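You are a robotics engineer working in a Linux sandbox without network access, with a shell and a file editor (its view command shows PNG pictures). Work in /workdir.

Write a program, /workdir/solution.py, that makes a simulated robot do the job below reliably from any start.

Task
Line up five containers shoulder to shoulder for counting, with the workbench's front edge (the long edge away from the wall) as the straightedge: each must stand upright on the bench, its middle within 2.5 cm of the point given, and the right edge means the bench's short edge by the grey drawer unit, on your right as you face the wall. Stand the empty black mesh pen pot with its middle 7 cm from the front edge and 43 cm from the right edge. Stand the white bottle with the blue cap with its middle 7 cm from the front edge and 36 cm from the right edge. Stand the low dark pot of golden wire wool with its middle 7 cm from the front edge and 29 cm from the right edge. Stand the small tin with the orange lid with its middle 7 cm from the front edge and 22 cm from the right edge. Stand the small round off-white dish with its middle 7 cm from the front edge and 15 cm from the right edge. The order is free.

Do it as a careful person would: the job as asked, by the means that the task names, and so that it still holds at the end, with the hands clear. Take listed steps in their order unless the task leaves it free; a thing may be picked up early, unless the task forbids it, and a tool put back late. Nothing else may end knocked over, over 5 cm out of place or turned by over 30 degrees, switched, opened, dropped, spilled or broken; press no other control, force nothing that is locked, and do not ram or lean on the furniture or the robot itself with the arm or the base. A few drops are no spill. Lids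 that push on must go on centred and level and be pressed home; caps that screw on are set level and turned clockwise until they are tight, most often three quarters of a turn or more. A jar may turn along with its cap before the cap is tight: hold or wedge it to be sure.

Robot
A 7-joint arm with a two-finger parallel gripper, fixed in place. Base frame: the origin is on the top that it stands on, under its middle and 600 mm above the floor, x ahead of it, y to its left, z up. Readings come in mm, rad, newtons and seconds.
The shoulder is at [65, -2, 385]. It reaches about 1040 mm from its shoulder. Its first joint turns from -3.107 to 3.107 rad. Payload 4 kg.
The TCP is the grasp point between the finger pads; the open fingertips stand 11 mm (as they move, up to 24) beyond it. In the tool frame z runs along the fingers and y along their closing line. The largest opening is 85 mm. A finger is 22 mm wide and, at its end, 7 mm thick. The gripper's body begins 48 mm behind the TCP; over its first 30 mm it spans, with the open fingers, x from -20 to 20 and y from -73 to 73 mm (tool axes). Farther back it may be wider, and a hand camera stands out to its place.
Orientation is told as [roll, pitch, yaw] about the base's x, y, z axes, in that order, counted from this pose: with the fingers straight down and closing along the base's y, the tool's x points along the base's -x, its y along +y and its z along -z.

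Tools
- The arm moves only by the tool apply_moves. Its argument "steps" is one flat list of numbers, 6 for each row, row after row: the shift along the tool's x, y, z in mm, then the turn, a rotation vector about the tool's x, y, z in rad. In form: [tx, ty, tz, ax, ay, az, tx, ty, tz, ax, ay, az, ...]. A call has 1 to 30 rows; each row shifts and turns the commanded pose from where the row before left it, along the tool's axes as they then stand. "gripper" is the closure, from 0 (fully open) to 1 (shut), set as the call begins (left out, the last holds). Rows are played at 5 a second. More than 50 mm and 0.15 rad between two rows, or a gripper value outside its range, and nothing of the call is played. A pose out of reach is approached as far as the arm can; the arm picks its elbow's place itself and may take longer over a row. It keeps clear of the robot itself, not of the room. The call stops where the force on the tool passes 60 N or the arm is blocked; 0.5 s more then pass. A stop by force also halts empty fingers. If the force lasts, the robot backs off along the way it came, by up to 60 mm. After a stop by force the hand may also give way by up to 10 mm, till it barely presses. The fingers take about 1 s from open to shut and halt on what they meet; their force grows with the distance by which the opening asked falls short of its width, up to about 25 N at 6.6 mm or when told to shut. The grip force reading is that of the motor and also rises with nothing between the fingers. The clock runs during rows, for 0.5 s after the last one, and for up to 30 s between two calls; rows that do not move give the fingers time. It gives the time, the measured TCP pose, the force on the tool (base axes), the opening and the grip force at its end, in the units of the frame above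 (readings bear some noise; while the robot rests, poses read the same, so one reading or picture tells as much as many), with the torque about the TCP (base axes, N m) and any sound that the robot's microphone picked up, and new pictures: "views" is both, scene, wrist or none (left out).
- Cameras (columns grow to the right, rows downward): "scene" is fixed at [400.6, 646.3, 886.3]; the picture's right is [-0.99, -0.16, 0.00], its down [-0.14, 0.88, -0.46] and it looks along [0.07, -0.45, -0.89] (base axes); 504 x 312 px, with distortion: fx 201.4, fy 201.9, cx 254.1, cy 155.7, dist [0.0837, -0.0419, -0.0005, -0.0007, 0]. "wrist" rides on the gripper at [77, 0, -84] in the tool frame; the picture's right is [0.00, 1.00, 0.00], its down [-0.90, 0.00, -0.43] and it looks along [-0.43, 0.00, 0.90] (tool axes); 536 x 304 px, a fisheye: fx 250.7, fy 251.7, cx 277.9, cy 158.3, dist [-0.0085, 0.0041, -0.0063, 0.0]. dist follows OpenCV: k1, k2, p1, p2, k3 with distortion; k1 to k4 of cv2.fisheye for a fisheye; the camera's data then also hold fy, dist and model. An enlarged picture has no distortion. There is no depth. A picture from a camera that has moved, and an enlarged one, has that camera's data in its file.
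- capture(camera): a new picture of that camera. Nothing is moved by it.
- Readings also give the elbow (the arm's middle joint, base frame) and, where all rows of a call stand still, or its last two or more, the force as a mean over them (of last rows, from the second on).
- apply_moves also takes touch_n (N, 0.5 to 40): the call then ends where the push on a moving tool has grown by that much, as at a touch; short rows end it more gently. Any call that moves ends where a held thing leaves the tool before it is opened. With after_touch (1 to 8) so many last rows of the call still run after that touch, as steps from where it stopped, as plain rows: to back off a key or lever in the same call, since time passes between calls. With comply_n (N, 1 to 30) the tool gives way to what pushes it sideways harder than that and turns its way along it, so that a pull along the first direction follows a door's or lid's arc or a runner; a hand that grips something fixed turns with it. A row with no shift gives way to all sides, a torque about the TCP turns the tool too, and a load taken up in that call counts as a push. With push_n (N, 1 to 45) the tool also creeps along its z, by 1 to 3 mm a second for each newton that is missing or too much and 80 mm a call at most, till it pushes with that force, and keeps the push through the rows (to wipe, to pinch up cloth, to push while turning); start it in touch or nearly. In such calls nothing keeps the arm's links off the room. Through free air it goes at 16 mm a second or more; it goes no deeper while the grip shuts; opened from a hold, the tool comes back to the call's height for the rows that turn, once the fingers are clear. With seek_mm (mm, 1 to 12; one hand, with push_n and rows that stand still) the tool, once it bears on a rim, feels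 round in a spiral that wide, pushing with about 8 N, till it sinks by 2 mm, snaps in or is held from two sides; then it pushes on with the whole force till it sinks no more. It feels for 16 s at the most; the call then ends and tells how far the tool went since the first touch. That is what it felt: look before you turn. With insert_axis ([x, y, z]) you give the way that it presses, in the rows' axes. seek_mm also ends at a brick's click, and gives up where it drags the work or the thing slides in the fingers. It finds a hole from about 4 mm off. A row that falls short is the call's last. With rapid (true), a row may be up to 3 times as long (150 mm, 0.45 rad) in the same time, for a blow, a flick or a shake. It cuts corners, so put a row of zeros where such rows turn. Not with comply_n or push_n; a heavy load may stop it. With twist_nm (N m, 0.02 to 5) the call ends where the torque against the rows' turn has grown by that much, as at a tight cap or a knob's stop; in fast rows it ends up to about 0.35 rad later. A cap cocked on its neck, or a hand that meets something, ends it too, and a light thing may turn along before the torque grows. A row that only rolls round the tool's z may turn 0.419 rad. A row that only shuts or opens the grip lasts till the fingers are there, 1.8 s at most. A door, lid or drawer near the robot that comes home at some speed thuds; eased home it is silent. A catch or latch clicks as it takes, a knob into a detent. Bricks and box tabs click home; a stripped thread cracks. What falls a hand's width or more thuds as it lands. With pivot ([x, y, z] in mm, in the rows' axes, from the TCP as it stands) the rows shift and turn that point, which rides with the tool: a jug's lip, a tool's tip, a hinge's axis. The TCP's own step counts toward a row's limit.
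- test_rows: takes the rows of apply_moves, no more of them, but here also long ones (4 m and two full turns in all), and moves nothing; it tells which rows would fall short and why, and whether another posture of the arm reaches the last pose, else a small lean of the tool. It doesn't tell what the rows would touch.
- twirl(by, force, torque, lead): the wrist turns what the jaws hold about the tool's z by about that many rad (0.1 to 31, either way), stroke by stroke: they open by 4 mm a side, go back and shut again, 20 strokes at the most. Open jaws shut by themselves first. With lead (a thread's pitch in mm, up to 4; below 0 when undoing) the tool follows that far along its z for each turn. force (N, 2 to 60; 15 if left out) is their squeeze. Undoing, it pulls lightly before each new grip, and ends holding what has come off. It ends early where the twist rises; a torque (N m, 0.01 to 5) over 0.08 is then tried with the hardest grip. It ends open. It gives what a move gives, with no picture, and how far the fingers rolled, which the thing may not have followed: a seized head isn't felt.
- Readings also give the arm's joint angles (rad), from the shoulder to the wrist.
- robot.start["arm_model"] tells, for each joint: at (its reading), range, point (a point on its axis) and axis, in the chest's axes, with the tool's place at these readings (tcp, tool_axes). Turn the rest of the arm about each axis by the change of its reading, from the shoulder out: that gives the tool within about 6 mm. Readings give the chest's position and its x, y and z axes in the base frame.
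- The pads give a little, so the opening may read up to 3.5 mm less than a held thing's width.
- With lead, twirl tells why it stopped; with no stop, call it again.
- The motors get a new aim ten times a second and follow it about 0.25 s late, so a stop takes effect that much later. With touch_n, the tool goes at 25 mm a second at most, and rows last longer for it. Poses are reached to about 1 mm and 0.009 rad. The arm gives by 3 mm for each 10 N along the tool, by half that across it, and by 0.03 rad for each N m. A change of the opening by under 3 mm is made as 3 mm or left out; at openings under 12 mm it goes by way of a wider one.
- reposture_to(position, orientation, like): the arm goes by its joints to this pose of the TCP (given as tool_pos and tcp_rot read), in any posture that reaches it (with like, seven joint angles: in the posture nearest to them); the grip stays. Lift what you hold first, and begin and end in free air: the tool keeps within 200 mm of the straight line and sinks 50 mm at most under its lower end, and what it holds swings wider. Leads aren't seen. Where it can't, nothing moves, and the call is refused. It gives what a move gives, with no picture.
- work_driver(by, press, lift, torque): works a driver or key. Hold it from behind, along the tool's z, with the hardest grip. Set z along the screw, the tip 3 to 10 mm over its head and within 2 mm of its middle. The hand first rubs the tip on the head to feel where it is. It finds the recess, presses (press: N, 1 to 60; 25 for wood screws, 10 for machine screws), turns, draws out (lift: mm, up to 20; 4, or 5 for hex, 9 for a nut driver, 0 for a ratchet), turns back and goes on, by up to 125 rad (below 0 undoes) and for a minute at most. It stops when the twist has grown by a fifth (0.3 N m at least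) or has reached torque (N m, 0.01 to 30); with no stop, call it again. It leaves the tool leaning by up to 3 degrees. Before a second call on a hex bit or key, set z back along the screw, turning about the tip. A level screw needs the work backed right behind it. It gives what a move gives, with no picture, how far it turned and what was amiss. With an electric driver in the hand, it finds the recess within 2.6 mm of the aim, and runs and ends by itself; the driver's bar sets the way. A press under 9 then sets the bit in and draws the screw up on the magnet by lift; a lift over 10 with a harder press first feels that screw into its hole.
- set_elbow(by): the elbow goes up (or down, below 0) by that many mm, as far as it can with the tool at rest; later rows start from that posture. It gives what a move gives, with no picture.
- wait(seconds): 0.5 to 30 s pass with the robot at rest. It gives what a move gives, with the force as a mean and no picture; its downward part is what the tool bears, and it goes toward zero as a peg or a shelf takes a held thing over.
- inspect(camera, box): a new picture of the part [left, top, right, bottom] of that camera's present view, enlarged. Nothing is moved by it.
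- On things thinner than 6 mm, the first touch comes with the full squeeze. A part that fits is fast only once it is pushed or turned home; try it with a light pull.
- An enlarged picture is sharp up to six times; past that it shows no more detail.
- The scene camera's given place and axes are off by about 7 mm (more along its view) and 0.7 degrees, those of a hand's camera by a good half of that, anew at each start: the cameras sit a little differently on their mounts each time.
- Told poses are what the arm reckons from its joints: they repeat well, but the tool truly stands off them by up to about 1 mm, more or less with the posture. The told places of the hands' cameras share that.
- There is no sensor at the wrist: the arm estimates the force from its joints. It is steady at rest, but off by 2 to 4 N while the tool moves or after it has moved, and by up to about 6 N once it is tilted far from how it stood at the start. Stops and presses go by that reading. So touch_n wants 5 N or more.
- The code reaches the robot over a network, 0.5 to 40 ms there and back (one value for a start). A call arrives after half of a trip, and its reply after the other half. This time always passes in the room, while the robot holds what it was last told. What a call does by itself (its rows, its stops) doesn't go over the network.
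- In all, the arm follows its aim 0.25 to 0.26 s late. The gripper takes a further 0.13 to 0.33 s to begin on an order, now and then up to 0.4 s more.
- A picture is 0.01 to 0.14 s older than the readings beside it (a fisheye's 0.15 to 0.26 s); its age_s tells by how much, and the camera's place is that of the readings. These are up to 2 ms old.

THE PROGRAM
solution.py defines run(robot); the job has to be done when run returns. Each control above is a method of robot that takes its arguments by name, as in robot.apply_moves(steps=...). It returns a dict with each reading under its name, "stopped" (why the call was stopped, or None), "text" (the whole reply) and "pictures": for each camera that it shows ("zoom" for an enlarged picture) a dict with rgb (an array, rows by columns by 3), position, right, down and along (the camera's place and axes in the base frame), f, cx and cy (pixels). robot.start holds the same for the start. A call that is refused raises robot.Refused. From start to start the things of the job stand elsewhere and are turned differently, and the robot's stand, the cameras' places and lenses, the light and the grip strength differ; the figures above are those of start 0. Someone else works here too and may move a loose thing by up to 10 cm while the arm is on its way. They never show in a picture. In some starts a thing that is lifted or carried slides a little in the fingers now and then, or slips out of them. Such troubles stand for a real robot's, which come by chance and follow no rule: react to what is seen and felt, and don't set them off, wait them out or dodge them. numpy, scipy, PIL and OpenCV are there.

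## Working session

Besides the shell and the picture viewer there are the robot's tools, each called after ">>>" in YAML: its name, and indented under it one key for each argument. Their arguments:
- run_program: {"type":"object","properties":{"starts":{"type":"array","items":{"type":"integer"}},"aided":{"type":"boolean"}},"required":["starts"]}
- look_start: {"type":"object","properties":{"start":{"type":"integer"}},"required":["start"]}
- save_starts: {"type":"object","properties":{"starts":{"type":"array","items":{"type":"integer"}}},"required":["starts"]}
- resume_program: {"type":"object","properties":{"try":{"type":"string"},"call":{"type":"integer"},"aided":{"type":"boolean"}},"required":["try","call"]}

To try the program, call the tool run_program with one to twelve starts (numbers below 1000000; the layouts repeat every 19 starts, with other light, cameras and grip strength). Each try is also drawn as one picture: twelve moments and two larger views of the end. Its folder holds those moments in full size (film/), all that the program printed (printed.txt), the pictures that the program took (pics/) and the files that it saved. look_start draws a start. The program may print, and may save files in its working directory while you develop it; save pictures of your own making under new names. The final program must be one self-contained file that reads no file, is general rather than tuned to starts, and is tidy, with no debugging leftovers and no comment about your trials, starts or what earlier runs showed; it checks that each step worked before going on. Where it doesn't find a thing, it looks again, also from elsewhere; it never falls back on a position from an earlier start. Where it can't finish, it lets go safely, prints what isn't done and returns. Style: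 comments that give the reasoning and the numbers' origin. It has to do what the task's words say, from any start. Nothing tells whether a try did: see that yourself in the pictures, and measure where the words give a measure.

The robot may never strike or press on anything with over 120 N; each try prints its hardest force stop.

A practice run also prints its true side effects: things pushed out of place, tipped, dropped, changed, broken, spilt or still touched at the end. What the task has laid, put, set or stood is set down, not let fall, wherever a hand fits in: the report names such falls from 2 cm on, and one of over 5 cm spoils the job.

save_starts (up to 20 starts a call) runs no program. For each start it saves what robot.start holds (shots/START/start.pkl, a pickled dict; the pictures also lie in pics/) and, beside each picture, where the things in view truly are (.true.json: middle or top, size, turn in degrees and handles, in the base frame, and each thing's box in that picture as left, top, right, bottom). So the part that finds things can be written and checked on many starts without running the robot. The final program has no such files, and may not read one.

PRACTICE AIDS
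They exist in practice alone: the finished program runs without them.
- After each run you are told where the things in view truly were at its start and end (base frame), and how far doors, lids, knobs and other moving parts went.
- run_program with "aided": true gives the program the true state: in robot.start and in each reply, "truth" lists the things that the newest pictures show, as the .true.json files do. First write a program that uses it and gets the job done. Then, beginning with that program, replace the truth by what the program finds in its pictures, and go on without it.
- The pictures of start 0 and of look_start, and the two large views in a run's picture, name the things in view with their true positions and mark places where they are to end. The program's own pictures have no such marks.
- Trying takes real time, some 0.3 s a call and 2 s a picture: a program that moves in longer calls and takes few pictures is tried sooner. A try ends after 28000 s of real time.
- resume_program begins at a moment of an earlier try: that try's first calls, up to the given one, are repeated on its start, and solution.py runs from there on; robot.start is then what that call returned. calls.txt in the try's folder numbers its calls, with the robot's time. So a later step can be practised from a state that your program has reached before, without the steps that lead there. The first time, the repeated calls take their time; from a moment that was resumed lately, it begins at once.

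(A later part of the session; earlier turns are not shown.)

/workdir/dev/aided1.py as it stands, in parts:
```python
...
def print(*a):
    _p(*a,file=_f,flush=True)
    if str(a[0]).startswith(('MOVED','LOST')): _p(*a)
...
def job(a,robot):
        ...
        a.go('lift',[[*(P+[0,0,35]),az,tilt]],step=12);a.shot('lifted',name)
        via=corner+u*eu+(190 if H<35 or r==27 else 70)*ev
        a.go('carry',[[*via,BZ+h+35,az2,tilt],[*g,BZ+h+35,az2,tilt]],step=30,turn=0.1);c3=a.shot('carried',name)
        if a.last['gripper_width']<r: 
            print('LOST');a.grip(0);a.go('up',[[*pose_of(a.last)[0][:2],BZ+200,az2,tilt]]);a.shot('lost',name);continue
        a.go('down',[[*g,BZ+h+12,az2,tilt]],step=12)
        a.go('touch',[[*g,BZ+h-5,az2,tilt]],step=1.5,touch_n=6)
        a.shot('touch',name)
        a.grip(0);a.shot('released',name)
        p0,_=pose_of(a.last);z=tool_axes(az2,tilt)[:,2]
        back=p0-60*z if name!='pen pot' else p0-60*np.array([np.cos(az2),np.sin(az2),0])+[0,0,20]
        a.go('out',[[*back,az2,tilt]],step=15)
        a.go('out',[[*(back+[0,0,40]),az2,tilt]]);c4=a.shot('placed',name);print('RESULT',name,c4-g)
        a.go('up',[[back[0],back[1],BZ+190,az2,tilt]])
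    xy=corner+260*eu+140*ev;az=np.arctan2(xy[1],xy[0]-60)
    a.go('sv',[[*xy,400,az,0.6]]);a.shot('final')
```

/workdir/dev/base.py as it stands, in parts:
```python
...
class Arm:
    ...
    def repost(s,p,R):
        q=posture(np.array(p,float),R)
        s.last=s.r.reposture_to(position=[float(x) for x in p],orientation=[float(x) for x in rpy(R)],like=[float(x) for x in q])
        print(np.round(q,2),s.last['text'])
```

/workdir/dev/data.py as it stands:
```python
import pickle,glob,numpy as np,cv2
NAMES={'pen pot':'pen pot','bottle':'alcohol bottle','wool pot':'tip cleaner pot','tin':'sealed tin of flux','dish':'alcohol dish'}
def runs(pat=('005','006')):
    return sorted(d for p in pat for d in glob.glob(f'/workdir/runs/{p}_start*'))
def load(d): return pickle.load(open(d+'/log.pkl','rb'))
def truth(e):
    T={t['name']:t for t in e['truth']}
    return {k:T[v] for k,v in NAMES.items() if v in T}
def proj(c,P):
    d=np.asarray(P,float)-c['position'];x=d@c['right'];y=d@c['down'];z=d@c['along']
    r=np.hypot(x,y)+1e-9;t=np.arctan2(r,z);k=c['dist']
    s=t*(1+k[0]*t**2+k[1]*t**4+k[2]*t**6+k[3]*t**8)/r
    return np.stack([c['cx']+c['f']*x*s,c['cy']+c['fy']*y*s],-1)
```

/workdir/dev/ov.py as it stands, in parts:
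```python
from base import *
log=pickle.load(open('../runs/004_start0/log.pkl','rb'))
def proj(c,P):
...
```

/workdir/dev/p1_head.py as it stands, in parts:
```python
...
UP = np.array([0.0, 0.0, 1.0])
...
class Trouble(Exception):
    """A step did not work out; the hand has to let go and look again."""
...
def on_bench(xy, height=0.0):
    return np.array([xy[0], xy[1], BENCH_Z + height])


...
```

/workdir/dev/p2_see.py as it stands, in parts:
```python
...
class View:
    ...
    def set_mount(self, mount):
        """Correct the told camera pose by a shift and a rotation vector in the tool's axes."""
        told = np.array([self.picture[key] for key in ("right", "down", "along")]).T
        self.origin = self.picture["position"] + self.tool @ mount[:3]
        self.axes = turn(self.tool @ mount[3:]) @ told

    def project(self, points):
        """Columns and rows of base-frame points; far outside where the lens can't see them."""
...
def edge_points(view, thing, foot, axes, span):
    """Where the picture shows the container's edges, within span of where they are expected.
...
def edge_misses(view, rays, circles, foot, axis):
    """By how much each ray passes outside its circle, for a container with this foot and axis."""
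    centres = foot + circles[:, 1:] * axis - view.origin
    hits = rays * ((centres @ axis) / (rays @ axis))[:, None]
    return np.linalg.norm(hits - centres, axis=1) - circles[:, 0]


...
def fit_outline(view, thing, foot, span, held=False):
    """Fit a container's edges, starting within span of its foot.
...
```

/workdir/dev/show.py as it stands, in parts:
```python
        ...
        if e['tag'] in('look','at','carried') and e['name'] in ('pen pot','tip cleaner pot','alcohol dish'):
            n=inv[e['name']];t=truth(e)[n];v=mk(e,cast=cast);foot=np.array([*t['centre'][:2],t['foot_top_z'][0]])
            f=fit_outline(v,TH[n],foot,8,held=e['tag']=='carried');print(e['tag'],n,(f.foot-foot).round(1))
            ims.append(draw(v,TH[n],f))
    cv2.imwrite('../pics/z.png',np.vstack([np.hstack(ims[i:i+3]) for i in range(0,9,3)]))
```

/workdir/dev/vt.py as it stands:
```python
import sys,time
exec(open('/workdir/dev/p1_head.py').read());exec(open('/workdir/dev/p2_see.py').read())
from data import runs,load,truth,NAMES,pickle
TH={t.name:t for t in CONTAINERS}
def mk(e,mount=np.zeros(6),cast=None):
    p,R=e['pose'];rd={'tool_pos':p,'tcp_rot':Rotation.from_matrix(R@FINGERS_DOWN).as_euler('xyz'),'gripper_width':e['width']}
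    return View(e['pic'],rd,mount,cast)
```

View /workdir/pics/z.png

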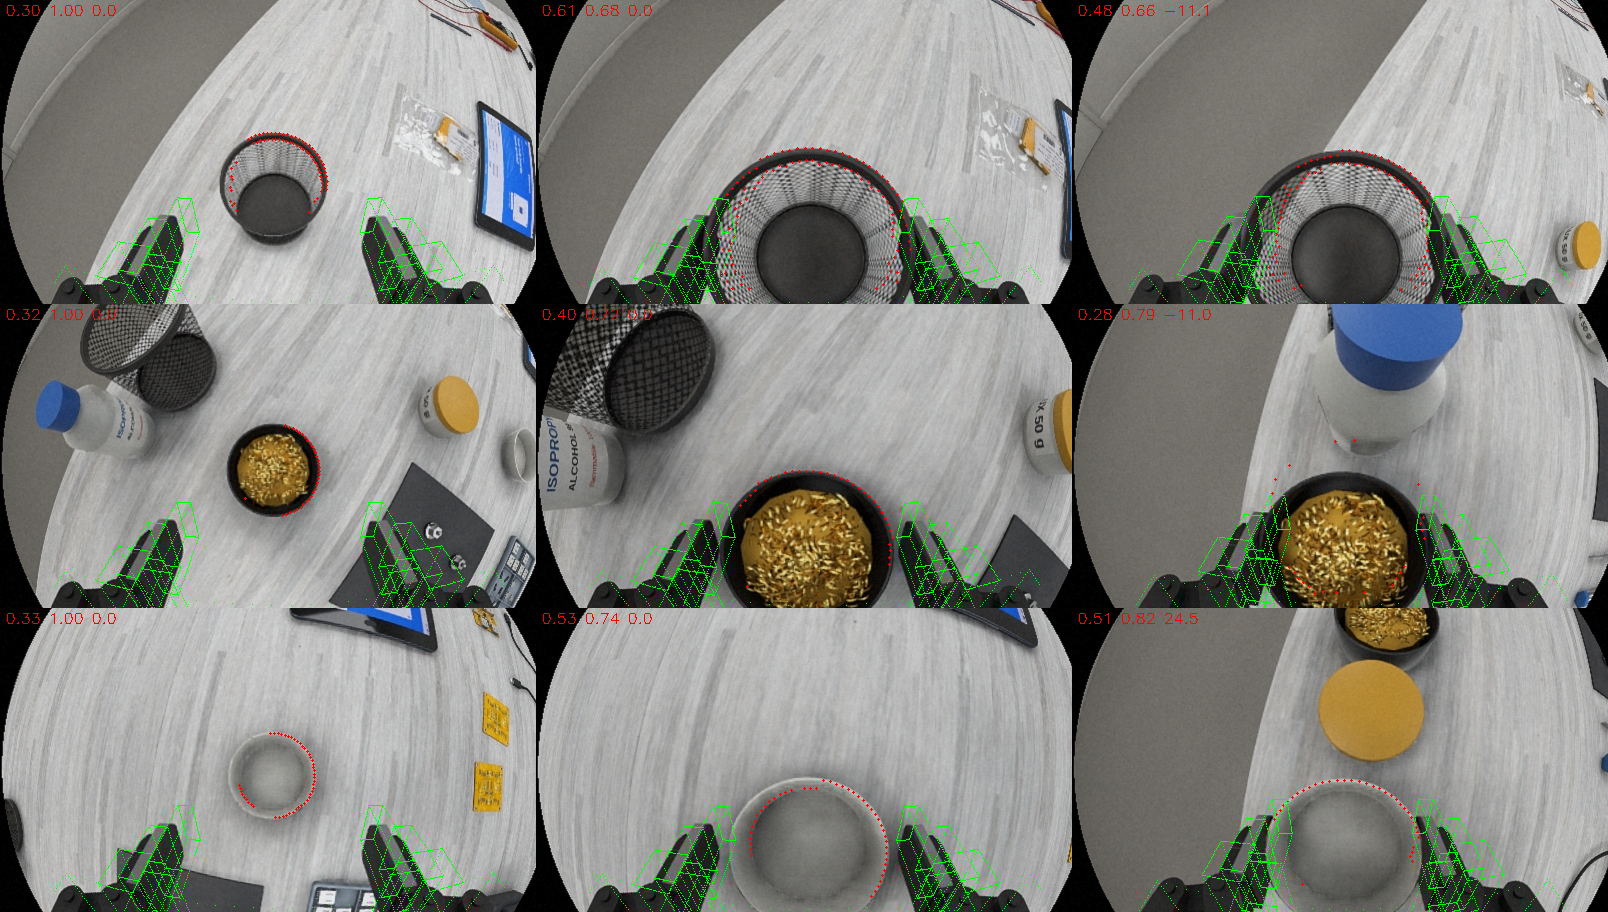

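```bash
cd /workdir/dev; cat > p3_calib.py <<'EOF'
# ---------------------------------------------------------------------------- camera mount

def pad_outline(opening):
    """Points on the pads' edges that stand out against the bench, and the way out at each.

    Both are in the tool frame. The ends of the edges are left out since corners are rounded.
    """
    inner, outer, tip = opening / 2, opening / 2 + 7.5, 11.0
    points, outward = [], []
    for first, last, count, out in (
            ((11, inner + 2.5, tip), (11, outer - 1.5, tip), 5, (0, 0, 1)),
            ((6, inner, tip), (-6, inner, tip), 8, (0, -1, 0)),
            ((-11, inner, tip - 7), (-11, inner, tip - 32), 10, (-1, 0, 0)),
            ((11, outer, tip - 2), (11, outer, tip - 9), 5, (0, 1, 0))):
        for mirror in ([1, 1, 1], [1, -1, 1]):
            points += list(np.linspace(first, last, count) * mirror)
            outward += [np.multiply(out, mirror)] * count
    return np.array(points), np.array(outward, float)


def find_pads(views):
    """Find the open pads' outline in whole pictures: (view, rough mount, pixels, normals).

    The fingers keep their place in the picture while the background changes, so each pixel's
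    brightest value shows them against bare bench.
    """
    view = views[0]
    light = np.max([v.channels["light"] for v in views], axis=0)
    points, outward = pad_outline(view.opening)
    pads, beyond = (p @ view.tool.T + view.tcp for p in (points, points + outward))

    def brightness(pixels):
        return ndimage.map_coordinates(light, [pixels[..., 1], pixels[..., 0]], order=1,
                                       mode="nearest")

    def pixels_of(places):
        return np.stack(view.project(places), -1)

    # The mount is off by about 4 mm along each axis: search four times as far.
    view.set_mount(np.zeros(6))
    shifts = np.mgrid[-16:16.1:1, -16:16.1:1, -16:16.1:1].reshape(3, -1).T
    moved = -(shifts @ view.tool.T)[:, None]
    centre, out = pixels_of(pads + moved), pixels_of(beyond + moved)
    out = (out - centre) / np.linalg.norm(out - centre, axis=-1, keepdims=True)
    contrast = np.minimum(brightness(centre + 2 * out), 0.8) - brightness(centre - 2 * out)
    best = np.argmax(contrast.mean(axis=1))
    if contrast[best].mean() < 0.15:
        raise Trouble("the fingertips can't be made out")
    offsets = np.arange(-6, 6.01, 0.25)
    profiles = brightness(centre[best, :, None] + offsets[:, None] * out[best, :, None])
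    slope = np.maximum(np.gradient(profiles, axis=1), 0) ** 2 * (np.abs(offsets) < 4)
    found = centre[best] + out[best] * ((slope @ offsets) / (slope.sum(axis=1) + 1e-9))[:, None]

    def pixel_misses(mount):
        """By how many pixels the pads' edges, as this mount shows them, miss those found."""
        view.set_mount(mount)
        edge = pixels_of(pads)
        along = pixels_of(pads + runs) - edge
        along /= np.linalg.norm(along, axis=1, keepdims=True)
        return (found - edge)[:, 0] * along[:, 1] - (found - edge)[:, 1] * along[:, 0]

    runs = np.gradient(points, axis=0)
    return shifts[best], found, pads
EOF
cat > calib_truth.py <<'EOF'
from vt import *
exec(open('p3_calib.py').read())
np.set_printoptions(precision=2,suppress=True,linewidth=150)
out={};ims=[]
for d in runs():
    log=load(d);cast=mk(log[2]).cast
    vs=[mk(e,cast=cast) for e in log if e['tag']=='survey']
    sh,found,pads=find_pads(vs)
    mount=np.r_[sh,0,0,0]
    for span in (6,3):
        obs=[]
        for e in log:
            if e['tag'] not in('at','gripped','released'): continue
            v=mk(e,mount,cast)
            for n,t in truth(e).items():
                if t['tilt']>0 or t['foot_top_z'][0]!=160: continue
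                foot=on_bench(t['centre']);c,r=v.project(foot+TH[n].height*UP)
                if not(30<c<506 and 10<r<280) or np.linalg.norm(foot-v.origin)>550: continue
                f=fit_outline(v,TH[n],foot,span)
                if f.support<0.5 or f.visible<0.5: continue
                rays,cir,_,_=edge_points(v,TH[n],f.foot,np.eye(3),2)
                obs.append((v,rays@v.axes,cir,foot,n))
        def res(m):
            o=[]
            for v,rays,cir,foot,n in obs:
                v.set_mount(m*[1,1,1,.01,.01,.01]);o.append(edge_misses(v,rays@v.axes.T,cir,foot,UP))
            return np.concatenate(o)
        s=least_squares(res,mount*[1,1,1,100,100,100],loss='soft_l1',f_scale=.5);mount=s.x*[1,1,1,.01,.01,.01]
    r=res(s.x);k=np.cumsum([0]+[len(o[1]) for o in obs])
    bias={}
    for i,o in enumerate(obs):
        for c in np.unique(o[2],axis=0):
            bias.setdefault((o[4],*c.tolist()),[]).extend(r[k[i]:k[i+1]][(o[2]==c).all(1)])
    print(d[-7:],len(obs),sh,mount[:3],np.degrees(mount[3:]),r.std().round(2),np.array([np.median(bias[b]) for b in sorted(bias)]))
    out[d]=mount
    v=vs[0];v.set_mount(mount);im=np.max([x.picture['rgb'] for x in vs],0)[...,::-1]
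    S=4;im=cv2.resize(im,None,fx=S,fy=S,interpolation=cv2.INTER_CUBIC)
    for a,b in zip(*v.project(pads)): cv2.circle(im,(int(a*S+1.5),int(b*S+1.5)),1,(0,0,255),-1)
    for a,b in found: cv2.circle(im,(int(a*S+1.5),int(b*S+1.5)),1,(0,255,0),-1)
    ims.append(np.hstack([im[175*S:300*S,145*S:215*S],im[175*S:300*S,345*S:415*S]]))
print(sorted(bias))
pickle.dump(out,open('mounts.pkl','wb'))
cv2.imwrite('../pics/z.png',np.hstack([ims[0],ims[3],ims[9]]))
EOF
time python3 calib_truth.py
```

```text
_start0 21 [ 2. -3.  2.] [ 2.72 -2.35  1.56] [ 0.04 -0.92 -0.09] 0.73 [ 0.04  0.1   0.76  0.62 -0.91 -0.36 -0.09 -0.4 ]
_start4 19 [ 0.  1. -3.] [-0.56  0.94 -4.98] [-0.07 -0.1  -0.16] 1.02 [-0.52  0.24 -0.02  0.88  1.11 -0.7  -0.62 -1.45 -0.37]
_start1 16 [-2.  0. -2.] [-2.34  0.16 -3.95] [-0.05  0.15  0.34] 0.8 [-0.52 -0.73 -0.04  0.8   0.31 -0.26 -0.41 -0.72 -0.33]
start10 17 [-2.  4. 15.] [-2.46  3.24 12.96] [-0.25  0.2  -0.32] 0.82 [-0.14 -0.16  1.07  0.8  -0.16 -0.42  0.57 -0.41]
start11 14 [ 1. -3.  5.] [ 1.18 -4.5   2.97] [ 0.02 -0.27 -0.53] 0.67 [ 0.03 -0.    0.32  0.21 -0.12 -0.8  -0.97 -0.03]
start13 19 [-1.  1.  7.] [-1.07  0.67  5.56] [-0.2   0.02 -0.03] 0.75 [-0.02  0.04  0.77  0.34 -0.62 -0.29 -1.11 -0.15]
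start14 22 [-3. -1.  2.] [-1.62 -0.76  0.81] [ 0.21 -0.66 -0.17] 0.83 [-0.01 -0.    0.23  1.03  0.54 -0.44 -0.46 -0.67 -0.28]
start15 17 [ 2. -2.  0.] [ 1.41 -1.82 -1.08] [ 0.53 -0.24  0.03] 0.77 [-0.3   0.04 -0.19  0.95  0.49 -0.2  -0.28  0.25 -0.55]
start17 21 [ 3. -3. -5.] [ 3.48 -2.75 -6.49] [ 0.24 -0.39  0.09] 0.82 [ 0.37 -0.3   0.31  0.81  0.37 -0.81 -0.17 -0.76 -0.54]
start18 14 [-3.  2. -6.] [-2.38  1.51 -9.1 ] [ 0.35 -0.2  -0.26] 0.91 [-0.67 -0.37  0.3   1.17  0.73 -1.27 -0.19 -0.27 -0.37]
_start2 16 [2. 2. 3.] [2.08 2.93 0.79] [ 0.07 -0.15  0.28] 0.82 [-0.06  0.03  1.12  0.62 -0.09 -0.41 -0.2  -0.35]
_start3 20 [ 2.  1. -3.] [ 2.11  1.21 -5.51] [ 0.23  0.04 -0.23] 0.86 [ 0.07 -0.37  0.45  1.09  0.55 -0.45 -0.26 -0.13 -0.52]
_start6 17 [-2. -1. -2.] [-0.78 -1.64 -3.65] [-0.04 -0.39 -0.12] 0.76 [-0.27 -0.06  0.1   1.    0.47 -0.35 -0.22 -0.26 -0.37]
_start7 16 [-3.  0.  7.] [-3.26 -1.59  6.19] [-0.69 -0.08 -0.39] 0.99 [ 0.02  0.03  0.69  0.46 -0.23 -1.55 -0.15]
[('bottle', 14.5, 114.0), ('dish', 32.0, 25.0), ('pen pot', 37.0, 90.5), ('pen pot', 40.0, 97.5), ('tin', 27.0, 38.0), ('wool pot', 32.0, 0.0), ('wool pot', 34.0, 30.0)]
real	0m16.478s
user	0m15.547s
sys	0m1.136s
```

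View /workdir/pics/z.png

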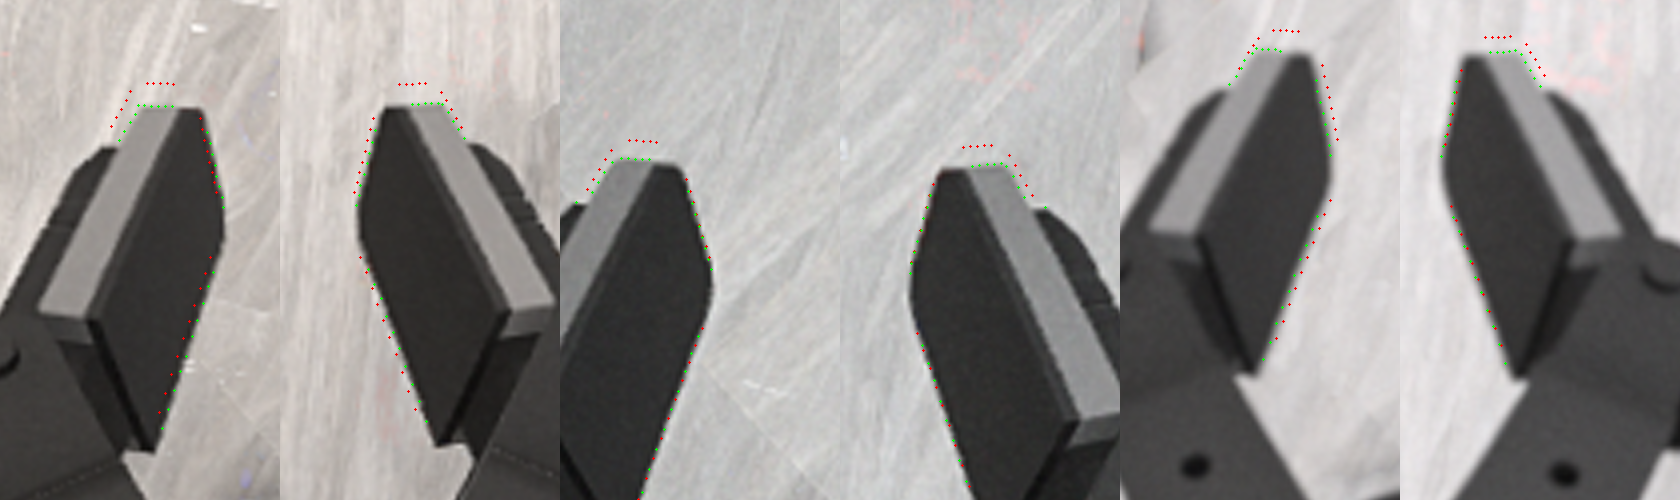

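```bash
cd /workdir/dev; cat > padfit.py <<'EOF'
from vt import *
exec(open('p3_calib.py').read())
np.set_printoptions(precision=2,suppress=True,linewidth=150)
M=pickle.load(open('mounts.pkl','rb'))
D=[]
for d in runs():
    log=load(d);cast=mk(log[2]).cast
    vs=[mk(e,cast=cast) for e in log if e['tag']=='survey']
    sh,found,pads=find_pads(vs);D.append((vs[0],M[d],found))
def outline(g,opening):
    inner,outer,tip,hw=opening/2+g[0],opening/2+g[1],g[2],g[3]
    P=[];Rn=[]
    for first,last,count in (((hw, inner + 2.5, tip), (hw, outer - 1.5, tip), 5),((6, inner, tip), (-6, inner, tip), 8),((-hw, inner, tip - 7), (-hw, inner, tip - 32), 10),((hw, outer, tip - 2), (hw, outer, tip - 9), 5)):
        for m in ([1,1,1],[1,-1,1]):
            P+=list(np.linspace(first,last,count)*m);r=np.subtract(last,first)*m;Rn+=[r/np.linalg.norm(r)*m[1]]*count
    return np.array(P),np.array(Rn)
def miss(v,m,found,g):
    v.set_mount(m);P,Rn=outline(g,85.)
    a=np.stack(v.project(P@v.tool.T+v.tcp),-1);b=np.stack(v.project((P+Rn)@v.tool.T+v.tcp),-1)-a;b/=np.linalg.norm(b,axis=1,keepdims=True)
    return (found-a)[:,0]*b[:,1]-(found-a)[:,1]*b[:,0]
s=least_squares(lambda g:np.concatenate([miss(*x,g) for x in D]),[0,7.5,9,11],loss='soft_l1');g=s.x;print(g,s.fun.std(),s.fun.reshape(len(D),-1).mean(0))
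for v,m,found in D:
    s=least_squares(lambda x:np.r_[miss(v,x*[1,1,1,.01,.01,.01],found,g)/.5,x[:3]/4,x[3:]/.7],np.zeros(6))
    x=s.x*[1,1,1,.01,.01,.01]
    eff=lambda m:m[:3]+np.cross(m[3:],np.array([0,0,10])-[77,0,-84])
    print(v.opening,x[:3],np.degrees(x[3:]),np.degrees(m[3:]),eff(x)-eff(m),s.fun[:-6].std()*.5)
EOF
python3 padfit.py
```

```text
[-0.43  7.71  9.3   9.72] 0.9883667253510013 [ 0.06  0.05  0.07  0.13  0.23 -0.29 -0.29 -0.3  -0.34 -0.32 -0.44 -0.37 -0.41 -0.37 -0.33 -0.39 -0.34 -0.12  0.32  0.31  0.34  0.31  0.31  0.32
  0.31  0.5  -0.19 -0.22 -0.14 -0.18 -0.24 -0.17 -0.15 -0.18 -0.09 -0.24  0.14  0.18  0.15  0.15  0.15  0.09  0.13  0.14  0.04  0.05 -0.42 -0.37
 -0.35 -0.35  0.77  0.17 -0.03 -0.03  0.05  1.28]
85.0 [ 2.34 -3.2  -0.05] [-0.13 -0.05 -0.01] [ 0.04 -0.92 -0.09] [ 1.04 -0.7  -0.45] 0.16615908697793455
85.2 [ 0.02  0.94 -4.57] [-0.19  0.04 -0.03] [-0.07 -0.1  -0.16] [0.82 0.04 0.61] 0.1553582170344617
85.1 [-1.97 -0.21 -3.59] [-0.09 -0.09  0.23] [-0.05  0.15  0.34] [-0.04 -0.17  0.02] 0.14992580412958276
85.3 [-1.74  3.79 13.58] [-0.05 -0.38 -0.17] [-0.25  0.2  -0.32] [-0.23  0.02 -0.15] 0.6221430586031099
85.1 [ 0.86 -3.19  2.47] [-0.14  0.    0.06] [ 0.02 -0.27 -0.53] [ 0.11  0.78 -0.14] 0.6169002636488412
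85.1 [-1.56  0.73  5.25] [-0.07  0.    0.05] [-0.2   0.02 -0.03] [-0.52 -0.25 -0.32] 0.5499927495359656
85.3 [-2.69 -0.76  0.6 ] [ 0.31 -0.3  -0.1 ] [ 0.21 -0.66 -0.17] [-0.48 -0.25  0.26] 0.15211456319057443
85.3 [ 1.13 -2.01 -1.72] [0.06 0.06 0.  ] [ 0.53 -0.24  0.03] [ 0.22  0.62 -0.23] 0.4390599736352167
85.1 [ 2.79 -2.36 -6.73] [ 0.08 -0.26  0.06] [ 0.24 -0.39  0.09] [-0.45  0.69 -0.06] 0.41827834576809103
85.1 [-2.72  1.9  -8.64] [ 0.03 -0.07 -0.07] [ 0.35 -0.2  -0.26] [-0.13  0.65  0.64] 0.17024811453850675
85.1 [2.07 2.13 0.67] [-0.09  0.14  0.17] [ 0.07 -0.15  0.28] [ 0.47 -0.39  0.27] 0.12596414527589656
85.1 [ 1.39  1.06 -5.57] [ 0.12  0.2  -0.35] [ 0.23  0.04 -0.23] [-0.46  0.19  0.14] 0.44483804651024583
85.0 [-1.46 -0.81 -3.82] [-0.07 -0.13  0.1 ] [-0.04 -0.39 -0.12] [-0.25  0.59  0.19] 0.12738866468356214
85.2 [-2.75 -0.85  6.17] [-0.61 -0.22 -0.21] [-0.69 -0.08 -0.39] [ 0.27  0.37 -0.22] 0.42650161841689616
```

```bash
cd /workdir/dev; python3 - <<'EOF'
from base import *
log=pickle.load(open('../runs/004_start0/log.pkl','rb'))
out=[]
for k in (1,):
    r=log[k];c=r['pictures']['zoom'];p,R=r['pose']
    im=(255*(c['rgb'][...,::-1]/255.)**0.5).astype(np.uint8)
    Z,X=np.meshgrid(np.arange(40,-260,-.25),np.arange(120,-80,-.25))
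    d=p+X[...,None]*R[:,0]+Z[...,None]*R[:,2]-c['position'];z=d@c['along']
    o=cv2.remap(im,(c['cx']+c['f']*(d@c['right'])/z).astype('f'),(c['cy']+c['f']*(d@c['down'])/z).astype('f'),cv2.INTER_CUBIC)
    for zz in range(40,-260,-20): cv2.putText(o,str(zz),((40-zz)*4,12),0,.4,(0,0,255));o[::8,(40-zz)*4]=(0,0,255)
    for xx in range(120,-80,-20): cv2.putText(o,str(xx),(0,(120-xx)*4),0,.4,(0,0,255));o[(120-xx)*4,::8]=(0,0,255)
    cv2.imwrite('../pics/z.png',o)
EOF
```

```text
(no output)
```

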